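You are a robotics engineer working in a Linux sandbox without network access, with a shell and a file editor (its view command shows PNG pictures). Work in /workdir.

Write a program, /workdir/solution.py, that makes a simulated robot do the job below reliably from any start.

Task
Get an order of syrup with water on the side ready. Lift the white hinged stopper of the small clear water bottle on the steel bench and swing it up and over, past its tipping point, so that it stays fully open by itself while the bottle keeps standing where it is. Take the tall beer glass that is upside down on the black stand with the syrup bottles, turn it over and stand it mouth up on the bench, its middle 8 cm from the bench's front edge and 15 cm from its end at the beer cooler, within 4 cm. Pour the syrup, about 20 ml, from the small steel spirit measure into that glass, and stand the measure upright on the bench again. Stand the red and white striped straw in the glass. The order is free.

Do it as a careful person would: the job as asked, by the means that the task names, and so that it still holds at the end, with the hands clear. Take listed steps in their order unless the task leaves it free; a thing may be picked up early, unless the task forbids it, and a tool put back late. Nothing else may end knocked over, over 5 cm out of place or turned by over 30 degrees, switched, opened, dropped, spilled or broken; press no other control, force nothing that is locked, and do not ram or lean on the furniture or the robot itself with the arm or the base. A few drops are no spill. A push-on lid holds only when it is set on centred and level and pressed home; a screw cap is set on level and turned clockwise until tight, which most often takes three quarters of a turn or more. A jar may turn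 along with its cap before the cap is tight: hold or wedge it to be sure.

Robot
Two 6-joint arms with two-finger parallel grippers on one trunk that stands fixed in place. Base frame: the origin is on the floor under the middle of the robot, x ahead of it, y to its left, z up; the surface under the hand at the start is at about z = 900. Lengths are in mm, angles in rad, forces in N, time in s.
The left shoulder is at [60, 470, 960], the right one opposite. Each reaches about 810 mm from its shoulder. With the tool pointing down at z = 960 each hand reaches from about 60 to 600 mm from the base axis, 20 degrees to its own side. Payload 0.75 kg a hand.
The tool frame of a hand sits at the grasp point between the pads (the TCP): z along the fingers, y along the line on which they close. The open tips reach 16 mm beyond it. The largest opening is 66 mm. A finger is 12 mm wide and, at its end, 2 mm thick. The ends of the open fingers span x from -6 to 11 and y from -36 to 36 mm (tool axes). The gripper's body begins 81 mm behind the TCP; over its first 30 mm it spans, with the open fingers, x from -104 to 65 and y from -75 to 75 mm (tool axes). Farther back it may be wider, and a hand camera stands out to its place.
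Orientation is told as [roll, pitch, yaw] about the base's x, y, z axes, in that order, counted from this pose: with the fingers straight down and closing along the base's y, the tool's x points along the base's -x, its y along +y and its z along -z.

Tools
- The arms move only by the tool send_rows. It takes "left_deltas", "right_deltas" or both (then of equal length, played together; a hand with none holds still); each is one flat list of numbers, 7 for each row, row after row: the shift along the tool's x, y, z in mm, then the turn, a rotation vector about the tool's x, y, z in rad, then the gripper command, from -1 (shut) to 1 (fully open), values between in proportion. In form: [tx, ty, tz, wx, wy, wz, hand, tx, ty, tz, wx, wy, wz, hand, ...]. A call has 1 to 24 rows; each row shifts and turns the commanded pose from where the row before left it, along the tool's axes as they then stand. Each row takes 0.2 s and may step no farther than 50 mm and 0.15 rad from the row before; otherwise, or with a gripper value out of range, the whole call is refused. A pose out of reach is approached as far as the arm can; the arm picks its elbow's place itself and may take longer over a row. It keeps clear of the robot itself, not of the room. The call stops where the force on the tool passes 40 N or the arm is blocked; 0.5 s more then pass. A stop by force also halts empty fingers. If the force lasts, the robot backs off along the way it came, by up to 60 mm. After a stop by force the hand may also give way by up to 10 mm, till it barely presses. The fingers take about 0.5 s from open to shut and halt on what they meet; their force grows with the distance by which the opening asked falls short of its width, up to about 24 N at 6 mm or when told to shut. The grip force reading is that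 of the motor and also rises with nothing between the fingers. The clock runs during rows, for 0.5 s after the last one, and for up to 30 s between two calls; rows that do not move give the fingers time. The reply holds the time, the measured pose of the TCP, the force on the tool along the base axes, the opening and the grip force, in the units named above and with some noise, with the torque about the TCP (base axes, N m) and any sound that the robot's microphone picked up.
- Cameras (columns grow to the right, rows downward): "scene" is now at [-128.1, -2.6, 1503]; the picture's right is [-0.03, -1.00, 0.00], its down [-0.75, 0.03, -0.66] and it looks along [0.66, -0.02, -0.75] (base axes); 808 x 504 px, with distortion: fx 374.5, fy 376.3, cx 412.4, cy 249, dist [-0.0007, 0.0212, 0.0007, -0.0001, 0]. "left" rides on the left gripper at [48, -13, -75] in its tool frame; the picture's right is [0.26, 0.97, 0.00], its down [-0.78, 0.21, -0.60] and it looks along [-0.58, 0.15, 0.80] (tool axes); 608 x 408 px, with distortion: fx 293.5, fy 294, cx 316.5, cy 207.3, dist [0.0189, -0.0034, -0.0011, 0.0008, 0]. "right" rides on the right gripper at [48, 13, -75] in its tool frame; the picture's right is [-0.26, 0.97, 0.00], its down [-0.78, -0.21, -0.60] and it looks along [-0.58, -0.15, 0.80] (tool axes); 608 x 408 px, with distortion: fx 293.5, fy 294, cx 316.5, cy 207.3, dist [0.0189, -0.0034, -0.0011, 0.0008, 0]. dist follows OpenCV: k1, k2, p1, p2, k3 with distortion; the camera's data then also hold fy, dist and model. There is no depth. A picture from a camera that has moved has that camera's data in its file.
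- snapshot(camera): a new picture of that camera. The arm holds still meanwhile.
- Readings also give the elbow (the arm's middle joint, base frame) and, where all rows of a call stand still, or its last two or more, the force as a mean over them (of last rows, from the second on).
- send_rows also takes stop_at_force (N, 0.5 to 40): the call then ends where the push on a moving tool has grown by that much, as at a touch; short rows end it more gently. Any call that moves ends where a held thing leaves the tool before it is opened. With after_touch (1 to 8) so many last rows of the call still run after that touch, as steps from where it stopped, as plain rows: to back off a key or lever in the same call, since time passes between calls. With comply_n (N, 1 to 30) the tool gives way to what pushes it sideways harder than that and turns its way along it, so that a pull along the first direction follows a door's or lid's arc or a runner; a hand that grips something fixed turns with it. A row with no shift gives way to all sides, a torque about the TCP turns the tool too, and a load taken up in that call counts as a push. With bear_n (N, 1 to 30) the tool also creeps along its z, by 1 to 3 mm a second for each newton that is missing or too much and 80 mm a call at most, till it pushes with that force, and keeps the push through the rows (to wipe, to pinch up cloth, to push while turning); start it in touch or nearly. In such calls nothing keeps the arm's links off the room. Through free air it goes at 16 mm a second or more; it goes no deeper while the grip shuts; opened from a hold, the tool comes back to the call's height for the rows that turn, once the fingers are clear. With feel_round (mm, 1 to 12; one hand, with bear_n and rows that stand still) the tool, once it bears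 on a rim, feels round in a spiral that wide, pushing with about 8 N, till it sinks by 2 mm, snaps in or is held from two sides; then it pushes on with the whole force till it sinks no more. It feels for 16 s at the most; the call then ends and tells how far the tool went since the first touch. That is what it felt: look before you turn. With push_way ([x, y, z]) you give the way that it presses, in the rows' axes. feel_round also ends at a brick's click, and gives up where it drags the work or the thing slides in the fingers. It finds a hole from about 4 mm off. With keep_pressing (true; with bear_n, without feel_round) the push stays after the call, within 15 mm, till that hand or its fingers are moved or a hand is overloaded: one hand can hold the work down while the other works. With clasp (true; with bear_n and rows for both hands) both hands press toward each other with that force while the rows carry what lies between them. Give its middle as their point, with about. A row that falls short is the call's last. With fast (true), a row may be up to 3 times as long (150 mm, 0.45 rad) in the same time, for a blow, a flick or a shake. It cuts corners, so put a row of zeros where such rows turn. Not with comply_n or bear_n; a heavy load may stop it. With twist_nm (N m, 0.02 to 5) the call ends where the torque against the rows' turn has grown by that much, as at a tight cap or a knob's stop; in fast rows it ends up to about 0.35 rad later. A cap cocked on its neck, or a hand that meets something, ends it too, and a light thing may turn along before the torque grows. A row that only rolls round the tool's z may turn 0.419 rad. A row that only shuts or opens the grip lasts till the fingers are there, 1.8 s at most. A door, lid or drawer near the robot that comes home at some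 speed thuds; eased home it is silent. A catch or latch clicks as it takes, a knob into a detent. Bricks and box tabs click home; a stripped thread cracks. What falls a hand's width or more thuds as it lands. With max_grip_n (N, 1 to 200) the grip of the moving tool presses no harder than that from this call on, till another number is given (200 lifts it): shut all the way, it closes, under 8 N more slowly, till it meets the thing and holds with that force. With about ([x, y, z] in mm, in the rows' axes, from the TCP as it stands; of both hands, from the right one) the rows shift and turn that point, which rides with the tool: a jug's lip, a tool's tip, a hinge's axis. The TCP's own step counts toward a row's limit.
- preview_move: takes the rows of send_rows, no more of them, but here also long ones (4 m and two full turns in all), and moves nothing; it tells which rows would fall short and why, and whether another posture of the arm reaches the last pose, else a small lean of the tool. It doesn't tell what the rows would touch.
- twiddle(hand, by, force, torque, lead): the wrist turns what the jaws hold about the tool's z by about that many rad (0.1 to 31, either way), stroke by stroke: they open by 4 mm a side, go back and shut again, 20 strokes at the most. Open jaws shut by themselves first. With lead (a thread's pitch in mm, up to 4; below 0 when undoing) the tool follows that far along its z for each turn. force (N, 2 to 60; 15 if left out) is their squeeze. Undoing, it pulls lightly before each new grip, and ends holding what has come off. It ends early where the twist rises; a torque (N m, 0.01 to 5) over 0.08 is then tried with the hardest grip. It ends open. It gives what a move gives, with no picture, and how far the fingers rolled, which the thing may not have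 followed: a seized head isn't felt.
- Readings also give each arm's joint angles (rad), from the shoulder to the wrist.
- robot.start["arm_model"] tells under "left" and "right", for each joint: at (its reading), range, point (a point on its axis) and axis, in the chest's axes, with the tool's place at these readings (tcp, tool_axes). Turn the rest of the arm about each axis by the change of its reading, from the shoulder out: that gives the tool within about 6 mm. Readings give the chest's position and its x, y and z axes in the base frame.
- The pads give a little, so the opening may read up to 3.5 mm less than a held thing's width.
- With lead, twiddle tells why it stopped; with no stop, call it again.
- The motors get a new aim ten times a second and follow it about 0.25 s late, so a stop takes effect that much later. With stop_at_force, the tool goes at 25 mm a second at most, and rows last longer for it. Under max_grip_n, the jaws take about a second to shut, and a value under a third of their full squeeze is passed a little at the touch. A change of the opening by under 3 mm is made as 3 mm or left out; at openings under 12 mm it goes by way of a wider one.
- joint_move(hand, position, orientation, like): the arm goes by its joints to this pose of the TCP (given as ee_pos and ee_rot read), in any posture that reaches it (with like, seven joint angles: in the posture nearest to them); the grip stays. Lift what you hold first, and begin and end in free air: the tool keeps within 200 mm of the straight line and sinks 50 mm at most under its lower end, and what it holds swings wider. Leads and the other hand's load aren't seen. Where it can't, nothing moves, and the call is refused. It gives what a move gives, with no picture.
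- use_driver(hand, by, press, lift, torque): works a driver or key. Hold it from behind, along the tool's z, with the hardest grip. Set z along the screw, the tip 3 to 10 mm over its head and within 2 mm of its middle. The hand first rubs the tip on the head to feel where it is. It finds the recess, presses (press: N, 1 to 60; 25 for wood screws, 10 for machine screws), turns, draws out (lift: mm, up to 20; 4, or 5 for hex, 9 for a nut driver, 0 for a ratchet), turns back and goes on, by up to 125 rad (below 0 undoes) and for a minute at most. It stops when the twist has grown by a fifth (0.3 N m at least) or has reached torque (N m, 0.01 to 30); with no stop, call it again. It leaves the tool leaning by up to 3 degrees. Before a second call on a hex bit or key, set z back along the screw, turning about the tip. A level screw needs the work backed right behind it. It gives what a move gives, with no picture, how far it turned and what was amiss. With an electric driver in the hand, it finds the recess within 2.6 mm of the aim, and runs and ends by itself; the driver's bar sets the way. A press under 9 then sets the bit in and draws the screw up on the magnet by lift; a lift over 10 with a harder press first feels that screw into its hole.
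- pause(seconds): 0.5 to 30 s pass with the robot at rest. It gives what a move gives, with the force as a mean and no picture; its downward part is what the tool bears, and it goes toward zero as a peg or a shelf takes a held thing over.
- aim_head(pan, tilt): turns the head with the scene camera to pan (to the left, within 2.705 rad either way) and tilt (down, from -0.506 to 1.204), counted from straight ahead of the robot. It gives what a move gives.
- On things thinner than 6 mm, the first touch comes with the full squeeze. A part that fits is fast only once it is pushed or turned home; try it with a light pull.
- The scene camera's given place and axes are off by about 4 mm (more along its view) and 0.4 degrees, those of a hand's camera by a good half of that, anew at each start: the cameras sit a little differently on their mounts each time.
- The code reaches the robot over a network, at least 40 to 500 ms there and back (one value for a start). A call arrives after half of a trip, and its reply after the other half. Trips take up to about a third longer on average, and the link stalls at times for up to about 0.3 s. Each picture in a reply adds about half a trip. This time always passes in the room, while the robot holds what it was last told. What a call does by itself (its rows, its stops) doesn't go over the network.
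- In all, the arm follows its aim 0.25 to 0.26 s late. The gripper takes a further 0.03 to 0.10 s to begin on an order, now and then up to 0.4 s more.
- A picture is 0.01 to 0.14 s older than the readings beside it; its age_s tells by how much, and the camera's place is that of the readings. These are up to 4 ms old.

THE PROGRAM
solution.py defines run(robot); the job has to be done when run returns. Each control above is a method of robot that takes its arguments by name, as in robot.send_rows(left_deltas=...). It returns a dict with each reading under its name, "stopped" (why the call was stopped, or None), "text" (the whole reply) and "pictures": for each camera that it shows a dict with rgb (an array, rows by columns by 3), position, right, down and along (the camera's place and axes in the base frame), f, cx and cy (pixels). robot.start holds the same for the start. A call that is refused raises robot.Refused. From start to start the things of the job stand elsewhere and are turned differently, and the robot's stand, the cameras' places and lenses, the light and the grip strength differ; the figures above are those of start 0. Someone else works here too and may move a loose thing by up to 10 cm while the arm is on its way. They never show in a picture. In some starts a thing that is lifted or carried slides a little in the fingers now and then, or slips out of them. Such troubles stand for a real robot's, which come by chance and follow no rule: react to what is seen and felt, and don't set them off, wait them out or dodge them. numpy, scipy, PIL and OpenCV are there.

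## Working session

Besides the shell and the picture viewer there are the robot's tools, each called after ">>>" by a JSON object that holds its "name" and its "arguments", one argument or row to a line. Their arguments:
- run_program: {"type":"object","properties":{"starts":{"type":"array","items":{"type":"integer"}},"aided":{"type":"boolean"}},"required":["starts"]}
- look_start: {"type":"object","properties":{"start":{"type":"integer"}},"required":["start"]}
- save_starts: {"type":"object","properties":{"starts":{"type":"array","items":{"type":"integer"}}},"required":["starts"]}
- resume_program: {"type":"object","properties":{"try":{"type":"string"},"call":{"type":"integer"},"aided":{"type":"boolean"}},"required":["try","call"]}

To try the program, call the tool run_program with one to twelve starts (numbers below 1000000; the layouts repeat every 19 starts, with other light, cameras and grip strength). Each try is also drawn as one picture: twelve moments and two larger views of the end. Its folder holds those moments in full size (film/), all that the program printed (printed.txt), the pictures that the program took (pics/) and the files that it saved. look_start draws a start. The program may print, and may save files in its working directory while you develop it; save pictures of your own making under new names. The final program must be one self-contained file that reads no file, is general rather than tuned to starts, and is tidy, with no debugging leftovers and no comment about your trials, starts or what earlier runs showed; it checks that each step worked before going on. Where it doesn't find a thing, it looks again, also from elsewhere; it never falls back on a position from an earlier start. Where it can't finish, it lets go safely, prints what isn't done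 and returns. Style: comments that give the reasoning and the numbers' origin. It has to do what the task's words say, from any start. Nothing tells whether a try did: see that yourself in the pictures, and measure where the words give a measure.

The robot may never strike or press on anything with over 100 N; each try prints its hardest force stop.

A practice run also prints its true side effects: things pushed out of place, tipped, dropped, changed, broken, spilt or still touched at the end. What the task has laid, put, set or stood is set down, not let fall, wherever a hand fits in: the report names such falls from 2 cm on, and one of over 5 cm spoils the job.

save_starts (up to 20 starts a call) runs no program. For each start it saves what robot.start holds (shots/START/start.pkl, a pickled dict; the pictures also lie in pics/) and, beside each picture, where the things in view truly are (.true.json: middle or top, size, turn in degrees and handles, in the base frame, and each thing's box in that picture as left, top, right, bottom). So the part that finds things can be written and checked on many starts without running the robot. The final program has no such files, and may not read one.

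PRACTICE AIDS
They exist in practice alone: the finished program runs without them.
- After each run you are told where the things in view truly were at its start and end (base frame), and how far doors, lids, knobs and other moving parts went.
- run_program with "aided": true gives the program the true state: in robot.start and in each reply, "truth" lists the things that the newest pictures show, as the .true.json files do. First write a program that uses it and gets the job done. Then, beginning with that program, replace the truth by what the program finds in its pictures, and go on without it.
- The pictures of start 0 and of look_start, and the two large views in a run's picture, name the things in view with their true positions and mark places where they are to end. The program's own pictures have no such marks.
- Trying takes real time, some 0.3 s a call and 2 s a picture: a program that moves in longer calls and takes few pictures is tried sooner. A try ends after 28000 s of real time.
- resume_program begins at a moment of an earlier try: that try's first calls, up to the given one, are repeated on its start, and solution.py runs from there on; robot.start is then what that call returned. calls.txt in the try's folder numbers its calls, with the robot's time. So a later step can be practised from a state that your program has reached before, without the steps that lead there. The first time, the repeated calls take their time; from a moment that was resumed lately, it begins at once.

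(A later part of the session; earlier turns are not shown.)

```bash
cd /workdir/dev; cat parts/d_stopper.py parts/d_straw.py parts/e_room.py parts/e_room_eyes.py parts/f_job.py
```

```text
# The swing stopper, measured in close pictures: the hinge's height over the bench, and the
# distances from the hinge of the dome's centre and of the red seal.
HINGE_HEIGHT, DOME, SEAL, DOME_RADIUS = 209.0, 42.0, 39.3, 13.0
# One half of the shut stopper's wire, from the hinge: toward where it swings, aside, and up.
WIRE = np.array([(0, 20, 33), (0, 22, 0), (14, 18, -14), (30, 0, -24)], float)


def dome_scores(views, hinges, axes):
    """How well a white dome on a red seal shows in the direction of axes from the hinges."""
    angles = np.radians(np.arange(-90, 91, 15))[:, None]
    total = count = 0
    for view in views:
        centres = (hinges + DOME * axes)[:, None]
        sight = unit(centres - view.place)
        aside = unit(cross(sight, axes[:, None]))
        out = np.cos(angles) * cross(aside, sight) + np.sin(angles) * aside
        edge, seen = edge_support(view, centres + DOME_RADIUS * out, cross(sight, out), 0.7)
        lighter = view.sample(view.grey, centres + 10.5 * out) - view.sample(view.grey, centres + 15.5 * out)
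        near_side = np.cos(angles) * cross(aside, axes[:, None]) + np.sin(angles) * aside
        red = view.sample(redness(view), (hinges + SEAL * axes)[:, None] + 13.7 * near_side)
        total += ((edge + np.tanh(lighter / 0.3) + 2 * np.tanh(red / 0.25)) * seen).mean(1) / 4
        count += seen.mean(1)
    return total / np.maximum(count, 0.6 * min(len(views), 4))


def find_hinge(views, places, axis=UP):
    """The hinge among these places, for a stopper that points along axis, and the match's score."""
    return best_place(lambda hinges, _: dome_scores(views, hinges, axis + 0 * hinges), places)


def find_swing(views, hinge):
    """The level direction in which the stopper swings: its wire's lever points that way."""
    shares = np.linspace(0.1, 0.9, 9)[:, None, None]
    points = (WIRE[:-1] + shares * np.diff(WIRE, axis=0)).reshape(-1, 3)
    tangents = np.tile(unit(np.diff(WIRE, axis=0)), (9, 1))
    yaws, scores = np.arange(0, 360, 2.0), 0
    for side in (-1, 1):
        frames = np.array([[heading(yaw), side * heading(yaw + 90), UP] for yaw in yaws])
        for view in views:
            scores += edge_support(view, hinge + points @ frames, tangents @ frames, 1.0)[0].mean(1)
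    return heading(yaws[uniform_filter1d(scores, 5, mode="wrap").argmax()])


def swung(swing, angle):
    """The turn of the stopper at an opening angle in degrees."""
    return turn(cross(UP, swing) * np.radians(angle))


def find_opening(views, hinge, swing):
    """The stopper's opening angle, its hinge and the match's score. The bottle may have crept a little."""
    angles = np.arange(-10, 140, 2.0)
    axes = np.array([swung(swing, angle) @ UP for angle in angles])
    hinges = hinge + level_grid(-9, 10, -6, 7, 1.5, 0.0).reshape(-1, 3)
    # Near the shut position a shift looks like a turn, so the smaller shift is preferred.
    scores = np.array([dome_scores(views, place + 0 * axes, axes) - 0.003 * np.linalg.norm(place - hinge)
                       for place in hinges])
    i, j = np.unravel_index(scores.argmax(), scores.shape)
    return angles[j], hinges[i], scores[i, j]


STRAW_LENGTH, STRAW_RADIUS = 197.0, 3.0


def redness(view):
    """Red and blue beyond green, as a share of the picture's brightness. Warm light doesn't count."""
    if "red" not in view.fields:
        rgb, free = cv2.GaussianBlur(view.rgb.astype(np.float32) + 1, (0, 0), 0.6), view.free > 0
        rgb /= np.median(rgb[free] / rgb[free][:, 1:2], axis=0)  # the colour cast
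        view.fields["red"] = rgb @ np.float32([1, -2, 1]) / np.percentile(rgb[free][:, 1], 70).astype(np.float32)
    return view.fields["red"]


def pinkness(ridge, red):
    """From 0 to 1. The stripes blur to a ridge of 0.1 to 0.3; what is plain red has 0.8 and more."""
    return np.clip(np.tanh(ridge / 0.1), 0, 1) * np.clip(4 - 5 * red, 0, 1)


def straw_scores(views, middles, ways):
    """How much of each of these straight straws shows as a thin pink line (0 to 1)."""
    points = middles[:, None] + np.arange(-97.5, 98, 3)[:, None] * ways[:, None]
    total = count = 0
    for view in views:
        aside = unit(cross(middles - view.place, ways))[:, None]
        # Three steps along are one stripe; three steps across are the straw's width.
        red = [uniform_filter1d(view.sample(redness(view), points + k * aside), 3) for k in (-8, -2, 0, 2, 8)]
        seen, middle = view.sample(view.free, points), sum(red[1:4]) / 3
        total += (pinkness(middle - np.maximum(red[0], red[4]), middle) * seen).mean(1)
        count += 0.3 + 0.7 * seen.mean(1)  # what is hidden counts a little against a guess
    return total / count


def fit_straw(views, place, starts, steps):
    """Refines the best of the starts; place turns a list of such values into middles and ways."""
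    starts = np.array(starts, float)
    first = starts[straw_scores(views, *place(starts)).argmax()]
    fit = minimize(lambda values: -straw_scores(views, *place(values[None]))[0], first, method="Nelder-Mead",
                   options={"initial_simplex": np.vstack([first, first + np.diag(steps)]), "xatol": 0.05})
    middles, ways = place(fit.x[None])
    return middles[0], ways[0], -fit.fun


def find_lying_straw(views, corner):
    """The middle and direction of the straw on the bench (it may overhang), and the match's score."""
    grid = level_grid(corner[0] - 100, corner[0] + 390, corner[1] - 900, corner[1] + 40, 2.0, TOP + STRAW_RADIUS)
    pink = 0
    for view in views:
        red = cv2.GaussianBlur(view.sample(redness(view), grid), (0, 0), 1.0)
        pink += pinkness(red - cv2.morphologyEx(red, cv2.MORPH_OPEN, np.ones((9, 9))), red) * view.sample(view.free, grid)
    starts = []
    for yaw in np.arange(0, 180, 1.5):
        reach = np.rint(49 * heading(yaw)[1::-1]).astype(int)
        line = cv2.line(np.zeros((99, 99), np.float32), (49 - reach).tolist(), (49 + reach).tolist(), 1.0)
        match = cv2.filter2D(pink, -1, line, borderType=cv2.BORDER_CONSTANT)[50:-50, 50:-50]
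        starts.append([*grid[50:-50, 50:-50][np.unravel_index(match.argmax(), match.shape)][:2], yaw])

    def place(values):
        middles = np.clip(values[:, :2], [corner[0], -np.inf], [np.inf, corner[1]])  # or it would have fallen
        return np.c_[middles, np.full(len(values), TOP + STRAW_RADIUS)], np.array([heading(y) for y in values[:, 2]])

    return fit_straw(views, place, starts, [3, 3, 1])


# --- Keeping clear -------------------------------------------------------------------------

# Space that the arms stay out of, measured in pictures from the bench's front corner at the
# cooler: boxes as (x range, y range, z range), and round things as (x, y, radius, height).
BOXES = {
    "bench": ((0, 720), (-1500, 0), (-900, 0)),
    "stand": ((228, 720), (82, 580), (-900, 0)),
    "hoses": ((-60, 230), (130, 580), (-900, -36)),
    "cooler": ((253, 720), (204, 580), (0, 900)),
    "drip tray": ((82, 255), (220, 490), (20, 78)),
    "taps": ((110, 255), (255, 480), (300, 600)),
    "syrup bottles": ((360, 720), (100, 185), (0, 322)),
    "card reader": ((280, 480), (-150, -55), (0, 62)),
    "back row": ((400, 720), (-1500, -60), (0, 260)),
    "utensils": ((255, 400), (-1500, -480), (0, 35)),
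}
POSTS = {
    "syrup bottle": (356, 141, 39, 322),
    "tumbler on the tray": (136, 311, 45, 175),
    "first tumbler": (330, -220, 43, 100),
    "second tumbler": (330, -320, 43, 100),
    "third tumbler": (330, -420, 43, 100),
}
TRUNK = ((-400, 170), (-700, 700), (0, 840))  # the robot's platform, in the base frame


class Room:
    """Boxes and upright cylinders that the arms keep clear of, as they do of each other."""

    def __init__(self, corner, arms):
        self.arms, self.posts = arms, {}
        self.boxes = {name: np.array(box, float) + corner[:, None] for name, box in BOXES.items()}
        self.boxes["trunk"] = np.array(TRUNK, float)
        for name, (x, y, radius, height) in POSTS.items():
            self.put(name, corner + [x, y, 0], radius, height)

    def put(self, name, place, radius, top, bottom=0.0):
        self.posts[name] = place[:2], radius, TOP + bottom, TOP + top

    def gaps(self, arm, balls, skip=()):
        """Each obstacle's distance from the nearest of an arm's balls."""
        centres, radii, gaps = balls[:, :3], balls[:, 3], {}
        for name, box in self.boxes.items():
            if name not in skip:
                gaps[name] = outside(np.maximum(box[:, 0] - centres, centres - box[:, 1]), radii)
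        for name, (place, radius, bottom, top) in self.posts.items():
            if name not in skip:
                across = np.linalg.norm(centres[:, :2] - place, axis=1) - radius
                gaps[name] = outside(np.c_[across, np.maximum(bottom - centres[:, 2], centres[:, 2] - top)], radii)
        for other in self.arms.values():
            if other is not arm and "other arm" not in skip:
                hull = other.hull()
                gaps["other arm"] = float(np.min(cdist(centres, hull[:, :3]) - hull[:, 3] - radii[:, None]))
        return gaps

    def clearance(self, arm, path, gap, skip=(), **options):
        return min(self.gaps(arm, np.vstack([arm.balls(joints, gap, **options) for joints in path]), skip).values())

    def _is_free(self, arm, start, goal, need):
        count = int(np.max(np.abs(goal - start) / [0.04, 0.04, 0.05, 0.1, 0.08, 0.15])) + 2
        path = start + (goal - start) * np.linspace(0, 1, count)[:, None]
        return all(self.clearance(arm, path[first::4], arm.gap) >= need for first in range(min(4, count)))

    def travel(self, arm, goal):
        """Takes the arm to these joints, by way of one or two other postures if it has to."""
        start, dice = arm.joints, np.random.default_rng(0)
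        # 30 mm covers the arm's trailing at speed, where the ends of the way leave that much.
        need = min(30.0, 0.85 * self.clearance(arm, [start, goal], arm.gap) - 1)
        ways = [[goal]]
        for spread in np.linspace(0.1, 1.0, 500):
            detour = np.array([0, -0.5, -0.3, 0, 0, 0]) * spread  # back and up is where the room is free
            shares = [[0.5], [0.0], [1.0], [0.0, 1.0], [0.2, 0.8]][dice.integers(5)]
            ways.append([start + (goal - start) * share + detour
                         + spread * dice.normal(0, [0.3, 0.3, 0.4, 0.5, 0.5, 0.4]) for share in shares] + [goal])
        for way in ways:
            if all(arm.within_limits(joints, 0.02) and abs(joints[0]) < 2 for joints in way) and all(
                    self._is_free(arm, a, b, need) for a, b in zip([start] + way, way)):
                print('      travel', arm.side, len(way), 'need %.0f' % need)  #D
                for joints in way:
                    arm.swing(joints)
                return
        raise Trouble(f"the {arm.side} arm has no clear way")

    def rate(self, arm, poses, gap, skip=(), near=None, **options):
        """How well the arm passes straight through poses, and its joints on the way.

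        The merit is the clearance in mm, up to 30, less something for a nearly straight wrist.
        Without near, both bends of the wrist are tried.
        """
        dense = poses[:1]
        for start, goal in zip(poses, poses[1:]):
            count = int(max(np.linalg.norm(goal[0] - start[0]) / 20, np.linalg.norm(turn_of(goal[1] @ start[1].T)) / 0.2))
            dense += between(start, goal, np.linspace(0, 1, count + 2)[1:])
        best = -np.inf, None
        for first in arm.postures(*poses[0]) if near is None else [near]:
            path = arm.track(dense, first)
            if path:
                bends = np.array(path)[:, 4]
                merit = min(30.0, self.clearance(arm, path, gap, skip, **options))
                merit -= 40 * max(0.0, 0.4 - np.abs(bends).min()) + 2 * (bends[0] < 0)
                best = max(best, (merit, path), key=lambda pair: pair[0])
        return best


def outside(excess, radii):
    """The least signed distance of balls from a shape, given their excess along its axes."""
    return float(np.min(np.linalg.norm(np.maximum(excess, 0), axis=1) + np.minimum(excess.max(1), 0) - radii))


class Eyes:
    """Takes pictures, places their cameras and marks what the robot itself hides in them."""

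    def __init__(self, robot, arms):
        self.robot, self.arms, self.calibration = robot, arms, None

    def take(self, name):
        view = View(name, self.robot.snapshot(camera=name)["pictures"][name])
        if name != "scene":
            # The arm may have crept since its last reading; the picture's own data are newer.
            arm, tool = self.arms[name], view.told_axes @ self.arms[name].mount_axes.T
            view.joints = arm.ideal.solve(view.told_place - tool @ arm.mount_place, tool, arm.reading)
            if view.joints is not None:
                arm.reading = view.joints
            view.joints = arm.reading
        if self.calibration:
            self.calibration.correct(view)
        # To a hand's camera the other arm is mostly behind what it looks at, so it isn't marked.
        for arm in self.arms.values() if name == "scene" else [self.arms[name]]:
            tcp, tool, joints, _ = arm.chain(arm.joints)
            for side in (-1, 1):
                view.hide(tcp + finger_points(arm.gap, side) @ tool.T)
            if name == "scene":
                view.hide(tcp + HAND_POINTS @ tool.T)
                cube = block_points([(-40, 40)] * 3)  # the links are up to 80 thick
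                for a, b in zip([joints[1], joints[2], joints[4]], [joints[2], joints[4], tcp - 140 * tool[:, 2]]):
                    view.hide(np.vstack([a + cube, b + cube]))
        return view


# --- The job -------------------------------------------------------------------------------

# Poses for calibrating, as (place from the bench's corner, yaw, down, roll): they all show the
# bare front of the bench, and between them every joint swings by a radian or so.
SURVEY = {
    "left": [((-80, -20, 210), -70, 40, -75), ((130, -30, 260), -100, 40, -105), ((100, -110, 200), -100, 40, -15),
             ((0, -150, 220), -50, 75, 60), ((-10, -120, 230), -20, 80, 0), ((-70, -180, 230), -40, 20, 165)],
    "right": [((20, -730, 170), 40, 30, -135), ((130, -560, 260), 100, 20, 105), ((60, -520, 200), 30, 85, 0),
              ((-20, -460, 220), -20, 50, 0), ((-60, -420, 170), 40, 40, -75)],
}
# Where an idle hand waits: off the bench, and out of the scene camera's line of sight.
PARKING = {"left": ((200, 330, 1130), -10, 45, 0), "right": ((280, -440, 1130), 10, 45, 0)}
BOTTLE = ("bottle", "neck", "stopper")
# Scores from which a match counts as a sighting: between what the things score and their look-alikes.
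SIGHTED = {"dome": 0.45, "measure": 0.42, "glass": 0.25, "straw": 0.55}


def around(place, reach):
    return place + level_grid(-reach, reach + 1, -reach, reach + 1, 3.0, 0.0).reshape(-1, 3)


def yaw_of(way):
    return np.degrees(np.arctan2(way[1], way[0]))


def back(pose, distance):
    """A pose drawn back along its fingers."""
    return pose[0] - distance * pose[1][:, 2], pose[1]


def raised(pose, height):
    return pose[0] + height * UP, pose[1]


def pick_best(options, need, what):
    """Of options that begin with their merit, the best without it."""
    merit, *rest = max(options, key=lambda option: option[0], default=(-np.inf,))
    print('   plan', what, 'merit %.1f' % merit)  #D
    if merit < need:
        raise Trouble(f"there is no clear way to {what}")
    return rest


class Job:
    """The arms, the cameras and the room, and where the things were seen last."""

    def __init__(self, robot):
        self.robot = robot
        self.arms = {side: Arm(robot, side) for side in ("left", "right")}
        self.left, self.right = self.arms["left"], self.arms["right"]
        self.eyes = Eyes(robot, self.arms)
        self.corner = self.room = self.hinge = self.swing = self.measure = self.glass = None
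        self.opening, self.glass_axis, self.poured = 0.0, -UP, False

    def survey(self):
        self.robot.aim_head(pan=0.1, tilt=0.8)
        views = self.look("scene")
        self.map_room(views, 15)
        self.eyes.calibration = calibration = Calibration(self.arms, views[0], self.corner)
        for side, arm in self.arms.items():
            arm.jump(arm.joints)
            for place, *angles in SURVEY[side]:
                postures = [j for j in arm.postures(self.corner + place, aim(*angles)) if j[4] > 0.3]
                if postures:
                    self.room.travel(arm, postures[0])
                    views += self.look(side)
                    calibration.add(views[-1])
        self.map_room([calibration.correct(view) for view in views], 0)

    def map_room(self, views, margin):
        self.corner = find_corner(views[0])
        self.room = Room(self.corner, self.arms)
        self.hinge, score = find_hinge(views, self.bench_places(HINGE_HEIGHT))
        self.swing = find_swing(views, self.hinge)
        self.measure, score2 = MEASURE.find(views, self.bench_places())
        self.glass, score3 = GLASS.find(views[:1], self.stand_places(), -UP)
        print('map', self.corner, self.hinge, round(score, 2), self.swing, self.measure, round(score2, 2), self.glass, round(score3, 2))  #D
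        self.mark(margin)

    def mark(self, margin=0):
        """Enters the loose things in the room. The bottle's sizes are measured in pictures."""
        self.room.put("bottle", self.hinge, 35 + margin, 165)
        self.room.put("neck", self.hinge, 24 + margin, 266)
        dome = self.hinge + DOME * swung(self.swing, self.opening) @ UP
        self.room.put("stopper", dome, 20, dome[2] - TOP + 20, dome[2] - TOP - 20)
        self.room.put("measure", self.measure, 21 + margin, MEASURE.height)
        self.room.put("glass", self.glass, 30 + margin, GLASS.height)

    def bench_places(self, height=0.0):
        return self.corner + level_grid(10, 380, -650, -10, 3.0, height).reshape(-1, 3)

    def stand_places(self):
        return self.corner + level_grid(235, 400, 85, 230, 3.0, GLASS.height).reshape(-1, 3)

    def look(self, *cameras):
        return [self.eyes.take(name) for name in cameras]

    def look_at(self, arm, target, distance=190.0):
        """Pictures of a place from the scene camera, and from a hand's, which looks steeply down at it."""
        options, toward = [], yaw_of(target - arm.model_points[1])
        for turned in (0, -20, 20, -40, 40):
            for down, roll in ((70, 0), (35, 180), (50, 0)):
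                tool = aim(toward + turned, down, roll)
                # The picture is clear of the fingers 18 degrees off their direction.
                place = target - tool @ (arm.mount_place + distance * unit(np.array([-0.33, 0.0, 1.0])))
                merit, path = self.room.rate(arm, [(place, tool)], arm.gap)
                if path:
                    options.append((merit - 4 * np.abs(path[0] - arm.joints).max() - 10 * (down == 50), path[0]))
        self.room.travel(arm, *pick_best(options, 0, f"look at {np.round(target)}"))
        return self.look("scene", arm.side)

    def reach(self, arm, place, tool):
        merit, path = self.room.rate(arm, [(place, tool)], arm.gap)
        if merit < 3:
            raise Trouble(f"the {arm.side} arm can't get to {np.round(place)}")
        self.room.travel(arm, path[0])

    def park(self, arm):
        place, *angles = PARKING[arm.side]
        self.reach(arm, np.array(place, float), aim(*angles))
```

```bash
cd /workdir/dev; cat parts/g_stopper.py parts/h_glass.py parts/i_syrup.py parts/j_straw.py; cat t3.py logger.py
```

```text
# --- The stopper ---------------------------------------------------------------------------


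def pushing_pose(job, angle, slant):
    """The shut right fingers lie across the back of the dome, which is at this opening angle.

    They come along the hinge from the right, or slanted from the front where the reach is short.
    The TCP is 19 behind the dome's axis (13 for the dome, 6 for the finger) and at its height,
    and the tips reach 10 past its middle.
    """
    frame, tool = swung(job.swing, angle), aim(yaw_of(job.swing) - 90 - slant, 0, 180)
    return job.hinge + frame @ (51 * UP - 19 * job.swing - 6 * tool[:, 2]), frame @ tool


def holding_pose(job, slant):
    """The left fingers hold the neck 22 under the hinge, clear of the stopper's first 70 degrees."""
    tool = aim(yaw_of(job.swing) + 90 + slant, 5)
    return job.hinge - 22 * UP - 3 * tool[:, 2], tool


def open_stopper(job):
    left, right, room = job.left, job.right, job.room
    options = []
    for slant in (25, 15, 35):
        hold = holding_pose(job, slant)
        merit, path = room.rate(left, [back(hold, 80), hold], FULL_GAP, BOTTLE + ("other arm",))
        options.append((merit - abs(slant - 25) / 5, slant, path))
    hold_slant, hold_path = pick_best(options, 8, "hold the bottle")
    options = []
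    for slant in (0, 10, 20, 30):
        poses = [pushing_pose(job, angle, slant) for angle in range(-25, 136, 20)]
        merit, path = room.rate(right, [back(poses[0], 70)] + poses + [back(poses[-1], 70)], 0, BOTTLE + ("other arm",))
        if path:  # a nearly straight elbow trails and sags more
            options.append((merit - slant / 5 - 30 * max(0.0, 0.8 - np.min(path, 0)[2]), slant, path))
    slant, push_path = pick_best(options, 8, "push the stopper")
    print('   slants', hold_slant, slant)  #D

    room.travel(left, hold_path[0])
    room.travel(right, push_path[0])
    views = job.look("scene", "right")
    hinge, score = find_hinge(views, around(job.hinge, 120))
    print('   hinge', hinge - job.hinge, score, [round(dome_scores([v], hinge[None], UP[None])[0], 2) for v in views])  #D
    job.hinge = hinge

    hold = holding_pose(job, hold_slant)
    right.set_gap(0)
    left.go(*back(hold, 50))
    left.go(*hold, speed=40)
    gap = left.set_gap(0, 15, 5)
    print('   neck', gap)  #D
    right.go(*back(pushing_pose(job, -25, slant), 40))
    right.line(*pushing_pose(job, -25, slant), 40)
    right.line(*pushing_pose(job, -10, slant), 25)
    right.sweep([pushing_pose(job, angle, slant) for angle in -10 + 65 * ease(24)], learn=0)
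    left.set_gap(FULL_GAP, wait=3)
    left.line(*back(hold, 80), 50)
    right.sweep([pushing_pose(job, angle, slant) for angle in 55 + 74 * ease(24)], learn=0)
    right.line(*pushing_pose(job, 112, slant), 25)
    right.line(*back(pushing_pose(job, 112, slant), 80), 60)
    right.set_gap(FULL_GAP, wait=3)
    views = job.look("scene", "left", "right")
    job.opening, job.hinge, score = find_opening(views, job.hinge, job.swing)
    print('   opening', job.opening, job.hinge - hinge, round(score, 2), [find_opening([v], hinge, job.swing)[::2] for v in views], job.robot.T['swing stopper'])  #D
    job.mark()
    job.park(right)


# --- The glass -----------------------------------------------------------------------------

GLASS_GOAL = np.array([80.0, -150.0, 0.0])  # from the bench's corner
GLASS_GRIP = 58.0  # from its base: there it is slim and straight, and near its centre of mass
GLASS_GAP = 60.0


def stand_glass(job):
    arm, room = job.left, job.room
    make_room(job)
    tool = aim(50, 35)
    job.reach(arm, job.glass - 38 * UP - 110 * tool[:, 2], tool)
    views = job.look("left")
    base, score = GLASS.find(views, job.stand_places(), -UP)
    print('   first look', base - job.glass, round(score, 2))  #D
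    options = []
    for yaw in range(10, 41, 5):
        grasp = base - GLASS_GRIP * UP, aim(yaw, -4)
        merit, path = room.rate(arm, [back(grasp, 90), grasp, raised(grasp, 20), raised(back(grasp, 110), 20)],
                                GLASS_GAP, ("glass",))
        options.append((merit, grasp[1], path))
    tool, path = pick_best(options, 2, "take the glass")
    room.travel(arm, path[0])
    arm.set_gap(GLASS_GAP)
    arm.go(*back((base - GLASS_GRIP * UP, tool), 60), within=1)
    near, score = GLASS.refine(job.look("left")[0], base, -UP)
    print('   second look', near - base, round(score, 2))  #D
    grasp = near - GLASS_GRIP * UP, tool
    arm.line(*back(grasp, 25), 35)
    arm.line(*grasp, 25)
    print('   at grasp', tool.T @ (arm.pose()[0] - grasp[0]))  #D
    gap = arm.set_gap(0, wait=4)
    place, tool = arm.pose()
    foot, axis = tool.T @ (near - place) * [1, 0, 1], tool.T @ -UP
    arm.load, arm.trail = GLASS.load(foot, axis), []
    del room.posts["glass"]
    arm.line(*raised(grasp, 20), 40)
    arm.line(*raised(back(grasp, 110), 25), 80)
    print('   gap', gap, arm.gap, job.robot.T.get('tall beer glass'))  #D
    job.look("left")  #D
    over = job.corner + [-10, -30, 170]
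    room.travel(arm, room.rate(arm, [(over, aim(10, 0))], arm.gap, near=arm.joints)[1][0])
    goal = job.corner + GLASS_GOAL
    tool = upright(aim(0, 0, 180), axis)
    pose = goal - tool @ foot, tool
    job.reach(arm, over, aim(10, 0, 180))
    job.reach(arm, *raised(pose, 45))
    job.look("left")  #D
    print('   held', arm.gap, job.robot.T.get('tall beer glass'))  #D
    arm.touch_down(*pose, 25)
    arm.set_gap(FULL_GAP, wait=3)
    arm.load = NO_LOAD
    arm.line(*back(arm.pose(), 90), 60)
    views = job.look("left", "scene")
    job.glass, score = GLASS.find(views, around(goal, 15))
    job.glass_axis = UP
    print('   placed', job.glass - goal, round(score, 2), job.robot.T.get('tall beer glass'))  #D
    job.mark()


# --- The syrup -----------------------------------------------------------------------------

WAIST = 38.0          # the measure is held by its waist, where it can't slide up or down
MEASURE_PITCH = 36.0  # any flatter, and the hand's camera would touch the bench
MEASURE_GAP = 54.0    # the fingers' opening on the way in: 6 a side beyond the measure's rim


def upright(tool, axis):
    """The tool axes nearest to these at which a held thing's axis points up."""
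    now = tool @ axis
    return turn(unit(cross(now, UP) + 1e-12) * np.radians(angle_between(now, UP))) @ tool


def measure_grasps(job, foot, yaws=range(-120, 61, 10)):
    """Ways to take the measure and lift it over the glass, as (merit, pose, joints before it)."""
    options, skip = [], ("measure", "bench", "other arm")
    for yaw in yaws:
        grasp = foot + WAIST * UP, aim(yaw, MEASURE_PITCH)
        merit, path = job.room.rate(job.left, [back(grasp, 75), grasp], MEASURE_GAP, skip, load=NO_LOAD)
        if merit > 0:
            lift = job.room.rate(job.left, [grasp, raised(grasp, 175)], 25, skip, path[-1], load=NO_LOAD)[0]
            options.append((min(merit, lift), grasp, path[0]))
    return options


def take_measure(job):
    """Returns the pose at which it was taken, and its foot and axis in tool axes."""
    arm = job.left
    (_, tool), start = pick_best(measure_grasps(job, job.measure), 8, "take the measure")
    job.room.travel(arm, start)
    views = job.look("scene", "left")
    foot, score = MEASURE.find(views, job.bench_places())
    print('   measure', foot - job.measure, round(score, 2), MEASURE.refine(views[1], foot))  #D
    job.measure = foot
    arm.set_gap(MEASURE_GAP)
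    arm.go(*back((foot + WAIST * UP, tool), 50), speed=50)
    near, score = MEASURE.refine(job.look("left")[0], foot)
    print('   measure near', near - foot, round(score, 2))  #D
    grasp = near + WAIST * UP, tool
    arm.go(*grasp, speed=35, within=2)
    gap = arm.set_gap(0, wait=4)
    place, tool = arm.pose()
    foot, axis = tool.T @ (near - place) * [1, 0, 1], tool.T @ UP
    print('   measure gap', gap, tool.T @ (place - grasp[0]), job.robot.T.get('spirit measure'))  #D
    arm.load, arm.trail = MEASURE.load(foot, axis), []
    arm.line(*raised((place, tool), 25), 40)
    job.look("left")  #D
    return (place, tool), foot, axis


def put_measure(job, pose):
    arm = job.left
    arm.touch_down(*pose, 16)
    arm.set_gap(MEASURE_GAP, wait=3)
    arm.load = NO_LOAD
    arm.line(*back(arm.pose(), 75), 50)
    views = job.look("scene", "left")
    foot, score = MEASURE.find(views, job.bench_places())
    print('   measure put', foot - pose[0], round(score, 2), job.robot.T.get('spirit measure'))  #D
    job.measure = foot
    job.mark()


def make_room(job):
    """Moves the measure if the hand couldn't get at it once the glass stands in its place."""
    arm, room = job.left, job.room
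    room.put("glass's place", job.corner + GLASS_GOAL, 32, GLASS.height)
    try:
        merit = max((option[0] for option in measure_grasps(job, job.measure)), default=0)
        print('   measure merit', merit)  #D
        if merit >= 14:
            return
        spots = [job.corner + [x, y, 0] for x, y in ((185, -85), (150, -60), (215, -70), (60, -50))]
        spots = [(max((option[0] for option in measure_grasps(job, spot)), default=0), spot) for spot in spots]
    finally:
        del room.posts["glass's place"]
    spot, = pick_best(spots, 14, "a free place for the measure")
    taken, foot, axis = take_measure(job)
    options = []
    for yaw in range(-100, 21, 20):
        tool = upright(aim(yaw, MEASURE_PITCH), axis)
        pose = spot - tool @ foot, tool
        merit, _ = room.rate(arm, [arm.pose(), raised(pose, 25), pose, back(pose, 75)], MEASURE_GAP,
                             ("measure", "bench"), arm.joints)
        options.append((merit - angle_between(tool[:, 1], taken[1][:, 1]) / 30, pose))
    pose, = pick_best(options, 5, "put the measure aside")
    arm.line(*raised(pose, 25), 80)
    put_measure(job, pose)


def pouring_poses(job, foot, axis, yaw, side, tilts):
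    """The hand's poses at these tilts, for pouring at side degrees from the fingers' direction.

    The lip stays 8 short of the glass's middle, and sinks as soon as the measure's foot and the
    fingers have swung clear of the rim.
    """
    way, level = heading(yaw + side), upright(aim(yaw, MEASURE_PITCH), axis)
    lip = foot + level.T @ (MEASURE.height * UP + MEASURE.radii[-1] * way)
    poses = []
    for tilt in tilts:
        tool = turn(cross(UP, way) * np.radians(tilt)) @ level
        height = GLASS.height + np.interp(tilt, [0, 15, 30, 45, 65], [104, 102, 66, 38, 20])
        poses.append((job.glass + height * UP - 8 * way - tool @ lip, tool))
    return poses


def pour_syrup(job):
    arm, room = job.left, job.room
    views = job.look_at(arm, job.glass + 120 * UP)
    print('   glass', GLASS.find(views, around(job.glass, 15)), GLASS.find(views, job.bench_places()), job.glass)  #D
    job.look_at(arm, job.measure + 70 * UP, 170)  #D
    taken, foot, axis = take_measure(job)
    _save(job)  #D
    lifted, options = raised(taken, 175), []
    for yaw, side in ((-10, 45), (-30, 45), (-50, 45), (10, 45), (-50, -45), (-70, -45), (-90, -45)):
        poses = pouring_poses(job, foot, axis, yaw, side, range(0, 121, 15))
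        merit, path = room.rate(arm, [arm.pose(), lifted] + poses, arm.gap, ("measure", "bench"), arm.joints, load=NO_LOAD)
        options.append((merit - angle_between(poses[0][1][:, 1], taken[1][:, 1]) / 40, yaw, side))
    yaw, side = pick_best(options, 3, "pour")
    print('   pour', yaw, side)  #D
    over = pouring_poses(job, foot, axis, yaw, side, [0])[0]
    arm.line(*lifted, 70)
    arm.go(*over, speed=80, within=2)
    job.look("scene", "left")  #D
    for a, b, n in ((0, 30, 12), (30, 50, 8), (50, 70, 8), (70, 115, 14)):  #D
        poses = pouring_poses(job, foot, axis, yaw, side, a + (b - a) * ease(n))  #D
        arm.sweep(poses)  #D
        job.look("scene", "left")  #D
        print('   tilt', b, arm.pose()[0] - poses[-1][0], job.robot.T.get('spirit measure'))  #D
    arm.rest(3)
    arm.sweep(pouring_poses(job, foot, axis, yaw, side, 115 - 115 * ease(30)))
    job.poured = True
    arm.line(*lifted, 100)
    arm.line(*raised(taken, 25), 80)
    put_measure(job, taken)
    job.look_at(arm, job.measure + 70 * UP, 170)  #D
    views = job.look_at(arm, job.glass + 120 * UP)
    print('   glass', GLASS.find(views, around(job.glass, 15)), GLASS.find(views, job.bench_places()), job.glass)  #D
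    job.park(arm)


# --- The straw -----------------------------------------------------------------------------

STRAW_GRIP = 20.0  # from its end; in the glass it will stand out by 50
STRAW_GAP = 30.0
GLASS_FLOOR = 12.0


def straw_grasp(middle, way, lean):
    """The pose with the fingertips on the bench, astride the straw, whose long part points along way."""
    tool = aim(yaw_of(way), 90 - lean)
    spot = middle - (STRAW_LENGTH / 2 - STRAW_GRIP) * way
    lowest = [10 if lean > 0 else -4 if lean < 0 else 3, 0, 16]  # that corner of the fingertips
    return np.r_[spot[:2], TOP] - tool @ lowest, tool


def inserting_poses(job, end, way, yaw, depths):
    """The hand's poses for the straw's end at these depths under the rim; end and way are in tool axes.

    The straw passes through the middle of the mouth. It enters at a slant, which spares the arm
    60 of its reach, and straightens so that its end stays within 9 of the glass's axis.
    """
    poses = []
    for depth in depths:
        slant = min(np.radians(20), np.arctan2(9, depth))
        tool = aim(yaw, np.degrees(np.arctan2(way[2], -way[0]) - slant), 180)
        tip = job.glass + (GLASS.height - depth) * UP + max(depth, 0) * np.tan(slant) * heading(yaw)
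        poses.append((tip - tool @ end, tool))
    return poses


def insertion(job, arm, end, way, gap):
    """The best heading for putting the straw in, as (merit, yaw, joints over the glass)."""
    options = [(-np.inf, None, None)]
    toward = yaw_of(job.glass - arm.model_points[1])
    for yaw in toward + np.array([-25, -15, -35, 15, 25, 35]):
        poses = inserting_poses(job, end, way, yaw, [-25, 0, 25, 60, 100, GLASS.height - GLASS_FLOOR])
        merit, path = job.room.rate(arm, poses + [back(poses[-1], 60)], gap, ("other arm",), load=NO_LOAD)
        if path:  # a nearly straight elbow trails and sags more
            options.append((merit - 30 * max(0.0, 0.9 - np.min(path, 0)[2]), yaw, path[0]))
    return max(options, key=lambda option: option[0])


def held_straw(arm, views, end, way):
    """The far end and the direction of the straw in tool axes, as the pictures show them."""
    tcp, tool = arm.pose()
    pivot = end - (end[0] - 3) / way[0] * way  # where it passes between the fingertips
    length = np.linalg.norm(end - pivot)

    def place(values):
        ways = np.array([turn(np.radians([0, lean, aside])) @ way for _, lean, aside in values])
        return tcp + (pivot + (length + values[:, :1] - STRAW_LENGTH / 2) * ways) @ tool.T, ways @ tool.T

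    starts = [(slide, lean, aside) for slide in (-20, 0, 10) for lean in range(-40, 41, 2) for aside in (-2, 0, 2)]
    middle, way, score = fit_straw(views, place, starts, [5, 1, 1])
    return tool.T @ (middle + STRAW_LENGTH / 2 * way - tcp), tool.T @ way, score


def find_standing_straw(views, glass):
    """The middle and direction of a straw that stands in the glass, and the match's score."""
    def place(values):
        feet, tops = (v / np.maximum(1, np.linalg.norm(v, axis=1, keepdims=True) / reach)
                      for v, reach in ((values[:, :2], 21), (values[:, 2:], 26)))
        ways = unit(np.c_[tops - feet, np.full(len(values), GLASS.height - GLASS_FLOOR)])
        return glass + np.c_[feet, np.full(len(values), GLASS_FLOOR)] + STRAW_LENGTH / 2 * ways, ways

    feet = [(0, 0)] + [radius * heading(yaw)[:2] for radius in (10, 19) for yaw in range(0, 360, 30)]
    return fit_straw(views, place, [(*foot, *23 * heading(yaw)[:2]) for foot in feet for yaw in range(0, 360, 10)], [3] * 4)


def stand_straw(job):
    room = job.room
    middle, way, score = find_lying_straw(job.look("scene"), job.corner)
    print('   straw', middle, way, round(score, 2), job.robot.T.get('paper straw'))  #D
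    options = []
    for arm in (job.right, job.left):
        for lean in (0, 15, -15):
            place, tool = straw_grasp(middle, way, lean)
            later = insertion(job, arm, tool.T @ (middle + STRAW_LENGTH / 2 * way - place), tool.T @ way, STRAW_GAP)[0]
            for sign in (1, -1):
                grasp = straw_grasp(middle, sign * way, lean)
                merit, path = room.rate(arm, [raised(grasp, 60), grasp], STRAW_GAP, ("bench", "other arm"))
                options.append((min(merit, later + 8) - abs(lean) / 5, arm, sign * way, lean, path))
    arm, long_way, lean, path = pick_best(options, 0, "take the straw")
    print('   straw plan', arm.side, long_way, lean)  #D
    room.travel(arm, path[0])
    views = job.look("scene", arm.side)
    now, way, score = find_lying_straw(views, job.corner)
    print('   straw again', now - middle, way, round(score, 2), find_lying_straw(views[1:], job.corner))  #D
    middle, way = now, way * np.sign(way @ long_way)
    arm.set_gap(STRAW_GAP)
    arm.touch_down(*straw_grasp(middle, way, lean), 8)
    job.look(arm.side)  #D
    gap = arm.set_gap(0, 8, 5)
    place, tool = arm.pose()
    end, way = tool.T @ (middle + STRAW_LENGTH / 2 * way - place) * [1, 0, 1], unit(tool.T @ way * [1, 0, 1])
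    arm.load = np.array([[*(end - along * way), STRAW_RADIUS] for along in np.linspace(0, STRAW_LENGTH, 14)])
    arm.trail = []
    arm.line(*raised((place, tool), 60), 60)
    print('   straw gap', gap, arm.gap, end, way, held_straw(arm, job.look("scene", arm.side), end, way), job.robot.T.get('paper straw'))  #D
    _save(job)  #D
    yaw, start = pick_best([insertion(job, arm, end, way, STRAW_GAP)], 0, "put the straw in")
    room.travel(arm, start)
    end, way, score = held_straw(arm, job.look("scene", arm.side), end, way)
    print('   straw held', yaw, end, way, round(score, 2), job.robot.T.get('paper straw'))  #D
    arm.go(*inserting_poses(job, end, way, yaw, [-20])[0], speed=40, within=2)
    job.look("scene", arm.side)  #D
    arm.sweep(inserting_poses(job, end, way, yaw, -20 + (GLASS.height - GLASS_FLOOR + 20 - 5) * ease(28)))
    job.look("scene", arm.side)  #D
    print('   straw in', job.robot.T.get('paper straw'))  #D
    arm.set_gap(STRAW_GAP, wait=4)
    arm.load = NO_LOAD
    arm.line(*back(arm.pose(), 60), 50)
    views = job.look("scene", arm.side)
    print('   straw stands', find_standing_straw(views, job.glass), job.robot.T.get('paper straw'))  #D
    room.put("straw", job.glass, 45, 215)
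    job.park(arm)
    print('   straw stands', find_standing_straw(job.look("scene"), job.glass))  #D
def run(robot):
    robot = _Log(robot)
    job = Job(robot); job.survey(); _save(job)
    robot.tag = 'stopper'; open_stopper(job); _save(job)
    robot.tag = 'glass'; stand_glass(job); _save(job)
    robot.tag = 'syrup'; pour_syrup(job); _save(job)
    robot.tag = 'straw'; stand_straw(job); _save(job)
# ---- development only: logs every call, saves and loads states ----
import pickle as _pk, time, sys
np.set_printoptions(precision=2, suppress=True, linewidth=200)
class _Log:
    def __init__(s, robot, calls=0):
        s._r = robot; s.Refused = robot.Refused; s.start = robot.start; s.tag = ''; s.calls = calls; s.T = {}; s.last = None
        s._add('start', {}, robot.start)
    def _add(s, name, kw, r):
        e = dict(name=name, kw=kw, tag=s.tag, r={k: v for k, v in r.items() if k != 'text' or name in ('preview_move',) or r.get('stopped')})
        if 'pictures' in r:
            e['r']['pictures'] = {c: {k: v for k, v in p.items() if k != 'rgb'} for c, p in r['pictures'].items()}
        for t in r.get('truth', []): s.T[t['name']] = t
        if 'left_force' in r: s.last = r
        with open('log.pkl', 'ab') as f: _pk.dump(e, f)
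    def __getattr__(s, name):
        def call(**kw):
            r = getattr(s._r, name)(**kw); s.calls += 1; s._add(name, kw, r); return r
        return call
class _P(_pk.Pickler):
    def persistent_id(s, o):
        if isinstance(o, type) and globals().get(o.__name__) is o and o.__module__ == __name__: return o.__name__
        if isinstance(o, _Log): return 'robot'
def _save(job):
    with open('state_%d.pkl' % job.robot.calls, 'wb') as f: _P(f).dump((job, job.robot.T))
    print('saved at call', job.robot.calls)
def _load(robot, path):
    class U(_pk.Unpickler):
        def persistent_load(s, name): return robot if name == 'robot' else globals()[name]
    job, T = U(open(path, 'rb')).load(); robot.T = {**T, **robot.T}
    return job
def _resume(robot, calls, path):
    robot = _Log(robot, calls); job = _load(robot, '/workdir/runs/' + path); robot.tag = 'resumed'
    r = robot.pause(seconds=0.5)
    for arm in job.arms.values():
        arm.read(r); arm.command = arm._command_for(arm.joints)
    return job
```

View /workdir/start0/pics/000_scene.png

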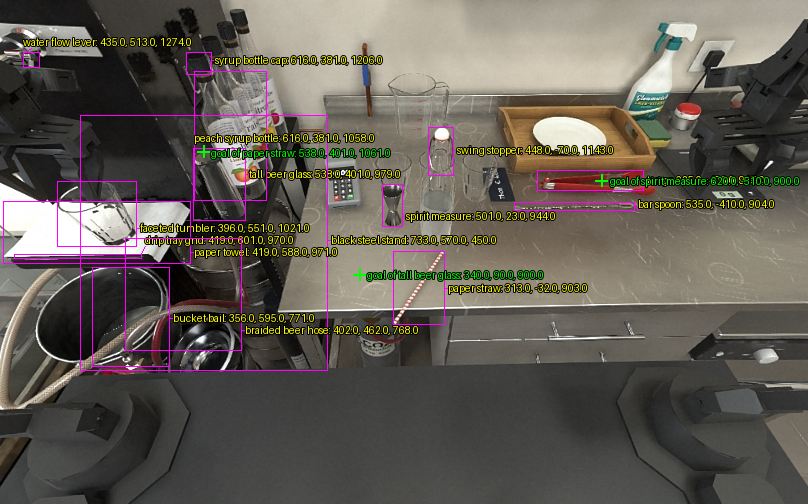

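```bash
cd /workdir; grep -v -e match -e travel runs/017_start3/printed.txt | cut -c1-260 | head -70; cat dev/cache.py dev/k1.py; wc -l dev/kin.py
```

```text
map [317. 336. 900.] [ 506.6   32.1 1109. ] 0.79 [-0.99 -0.14  0.  ] [538.8 261.6 900. ] 0.53 [ 588.   497.9 1058. ] 0.6
map [318. 333. 900.] [ 506.1   25.8 1109. ] 0.71 [-1.   -0.03  0.  ] [542.5 256.7 900. ] 0.41 [ 594.6  495.2 1058. ] 0.6
saved at call 30
   plan hold the bottle merit 30.0
   plan push the stopper merit 26.9
   slants 25 10
   hinge [0.7 0.4 0. ] 0.836698915131679 [np.float64(0.79), np.float64(0.88)]
   neck 45.0
   opening 126.0 [0.  1.5 0. ] 0.65 [(np.float64(134.0), np.float64(0.7419140606185674)), (np.float64(126.0), np.float64(0.615742619617038)), (np.float64(126.0), np.float64(0.712385458559286))] {'name': 'swing stopper', 'centre': [475.0, 30.0, 1088.0], 'handle
saved at call 60
   measure merit 22.68596415640161
   first look [-1.1 -2.6  0. ] 0.54
   plan take the glass merit 7.8
   second look [ 3.43  4.39 -1.08] 0.65
   at grasp [ 0.98 -1.82 -2.54]
   gap 47.7 47.7 {'name': 'tall beer glass', 'centre': [499.0, 440.0, 997.0], 'size': [59.0, 59.0, 158.0], 'yaw': 75.0, 'tilt': 180, 'foot_top_z': [918.0, 1076.0]}
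   held 47.4 {'name': 'tall beer glass', 'centre': [395.0, 189.0, 1023.0], 'size': [59.0, 59.0, 158.0], 'yaw': -38.0, 'tilt': 0, 'foot_top_z': [943.0, 1102.0]}
   touch 4.0 4.47 [-0.14 -0.64  0.47] [-0.3, 2.6, 6.8]
   placed [ 0.  -1.1  0. ] 0.3 {'name': 'tall beer glass', 'centre': [392.0, 186.0, 979.0], 'size': [59.0, 59.0, 158.0], 'yaw': -37.0, 'tilt': 0, 'foot_top_z': [900.0, 1058.0]}
saved at call 91
   plan look at [ 398.  182. 1020.] merit 25.9
   glass (array([398.4, 182.7, 900. ]), np.float64(0.5112792162305603)) (array([398.5, 182.5, 900. ]), np.float64(0.5136511470421964)) [398.  181.9 900. ]
   plan look at [542. 257. 970.] merit 25.4
   plan take the measure merit 22.7
   measure [-0.4  0.8  0. ] 0.46 (array([543.75, 255.89, 898.75]), np.float64(0.45867201319061907))
   measure near [ 0.2  -0.88 -0.78] 0.47
   measure gap 22.6 [-0.28  0.35  1.08] {'name': 'spirit measure', 'centre': [535.0, 260.0, 944.0], 'size': [44.0, 42.0, 88.0], 'yaw': -91.0, 'tilt': 0, 'foot_top_z': [900.0, 988.0]}
saved at call 114
   plan pour merit 13.5
   pour -50 -45
   tilt 30 [ 0.11 -0.35  2.96] {'name': 'spirit measure', 'centre': [395.0, 233.0, 1099.0], 'size': [44.0, 42.0, 88.0], 'yaw': -91.0, 'tilt': 30, 'foot_top_z': [1050.0, 1149.0]}
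   tilt 50 [-0.5  -1.55 -0.09] {'name': 'spirit measure', 'centre': [395.0, 238.0, 1079.0], 'size': [44.0, 42.0, 88.0], 'yaw': -89.0, 'tilt': 50, 'foot_top_z': [1033.0, 1125.0]}
   tilt 70 [-0.45 -1.53  0.22] {'name': 'spirit measure', 'centre': [395.0, 241.0, 1083.0], 'size': [44.0, 42.0, 88.0], 'yaw': -85.0, 'tilt': 69, 'foot_top_z': [1045.0, 1120.0]}
   tilt 115 [-0.01 -2.68 -0.79] {'name': 'spirit measure', 'centre': [394.0, 223.0, 1115.0], 'size': [44.0, 42.0, 88.0], 'yaw': 77.0, 'tilt': 115, 'foot_top_z': [1076.0, 1155.0]}
   touch 4.0 8.35 [ 1.79 -0.6   4.35] [0.5, 1.3, 9.4]
   measure put [ -4.14   4.85 -36.81] 0.45 {'name': 'spirit measure', 'centre': [532.0, 265.0, 944.0], 'size': [44.0, 42.0, 88.0], 'yaw': -95.0, 'tilt': 0, 'foot_top_z': [900.0, 988.0]}
   plan look at [539. 261. 970.] merit 26.2
   plan look at [ 398.  182. 1020.] merit 28.8
   glass (array([399.5, 183.4, 900. ]), np.float64(0.5136645036930304)) (array([399.2, 183.7, 900. ]), np.float64(0.5152587864591271)) [398.  181.9 900. ]
saved at call 153
   straw [437.84 -47.7  903.  ] [-0.99  0.13  0.  ] 0.94 {'name': 'paper straw', 'centre': [431.0, -44.0, 903.0], 'size': [197.0, 6.0, 6.0], 'yaw': -7.0, 'tilt': 0, 'foot_top_z': [900.0, 906.0]}
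   plan take the straw merit 18.1
   straw plan right [ 0.99 -0.13 -0.  ] 15
   straw again [0.48 0.06 0.  ] [-0.99  0.13  0.  ] 0.81 (array([436.72, -47.3 , 903.  ]), array([-0.99,  0.13,  0.  ]), np.float64(0.9933646321296692))
   touch 4.0 2.92 [ 0.03 -0.32 -1.08] [3.5, 6.0, 8.5]
   touch 8.0 7.02 [ 0.45  0.14 -0.98] [2.2, 7.0, 13.4]
   straw gap 5.0 5.0 [-160.37   -0.     60.27] [-0.97 -0.    0.26] (array([-107.35,   -7.22,  121.86]), array([-0.72, -0.05,  0.69]), np.float64(0.17706362347976834)) {'name': 'paper straw', 'centre': [432.0, -41.0, 966.0], 'size': [197.0, 6.0, 6.0], 'yaw': -7
saved at call 173
   plan put the straw in merit 12.1
   straw held 47.58677912689566 [-158.77   -1.65   67.02] [-0.95 -0.01  0.3 ] 0.19 {'name': 'paper straw', 'centre': [373.0, 161.0, 1178.0], 'size': [197.0, 6.0, 6.0], 'yaw': 47.0, 'tilt': 110, 'foot_top_z': [1086.0, 1271.0]}
   straw in {'name': 'paper straw', 'centre': [394.0, 187.0, 1017.0], 'size': [197.0, 6.0, 6.0], 'yaw': 49.0, 'tilt': 93, 'foot_top_z': [918.0, 1115.0]}
   straw stands (array([ 392.22,  174.07, 1008.08]), array([-0.15, -0.16,  0.98]), np.float64(0.6901016414368926)) {'name': 'paper straw', 'centre': [385.0, 177.0, 1010.0], 'size': [197.0, 6.0, 6.0], 'yaw': 48.0, 'tilt': 100, 'foot_top_z': [913.0, 1108.0]}
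   straw stands (array([ 395.67,  174.76, 1006.82]), array([-0.22, -0.16,  0.96]), np.float64(0.8697375655174255))
saved at call 192
# caches replays: views with calibrated cameras
from rp import *
import rp
class _P(pickle.Pickler):
    def persistent_id(s,o):
        if isinstance(o,Rob): return 'rob'
        if isinstance(o,type) and o.__name__ in ('View','Arm','Calibration','Eyes','Room','Replay') : return o.__name__
class _U(pickle.Unpickler):
    def persistent_load(s,n): return Rob() if n=='rob' else globals()[n]
def replay(run,**kw):
    f=f'/tmp/rp_{run}.pkl'
    if os.path.exists(f): return _U(open(f,'rb')).load()
    R=Replay(run,**kw); _P(open(f,'wb')).dump(R); return R
from kin import *
for i in map(int,sys.argv[1:]):
    rob=setup(i); print('== start',i); t=time.time()
    try:
        job=Job(rob); job.survey(); open_stopper(job); stand_glass(job); pour_syrup(job); stand_straw(job); print('done',round(rob.t),rob.calls,'cpu',round(time.time()-t))
    except Trouble as e: print('TROUBLE',e)
56 dev/kin.py
```

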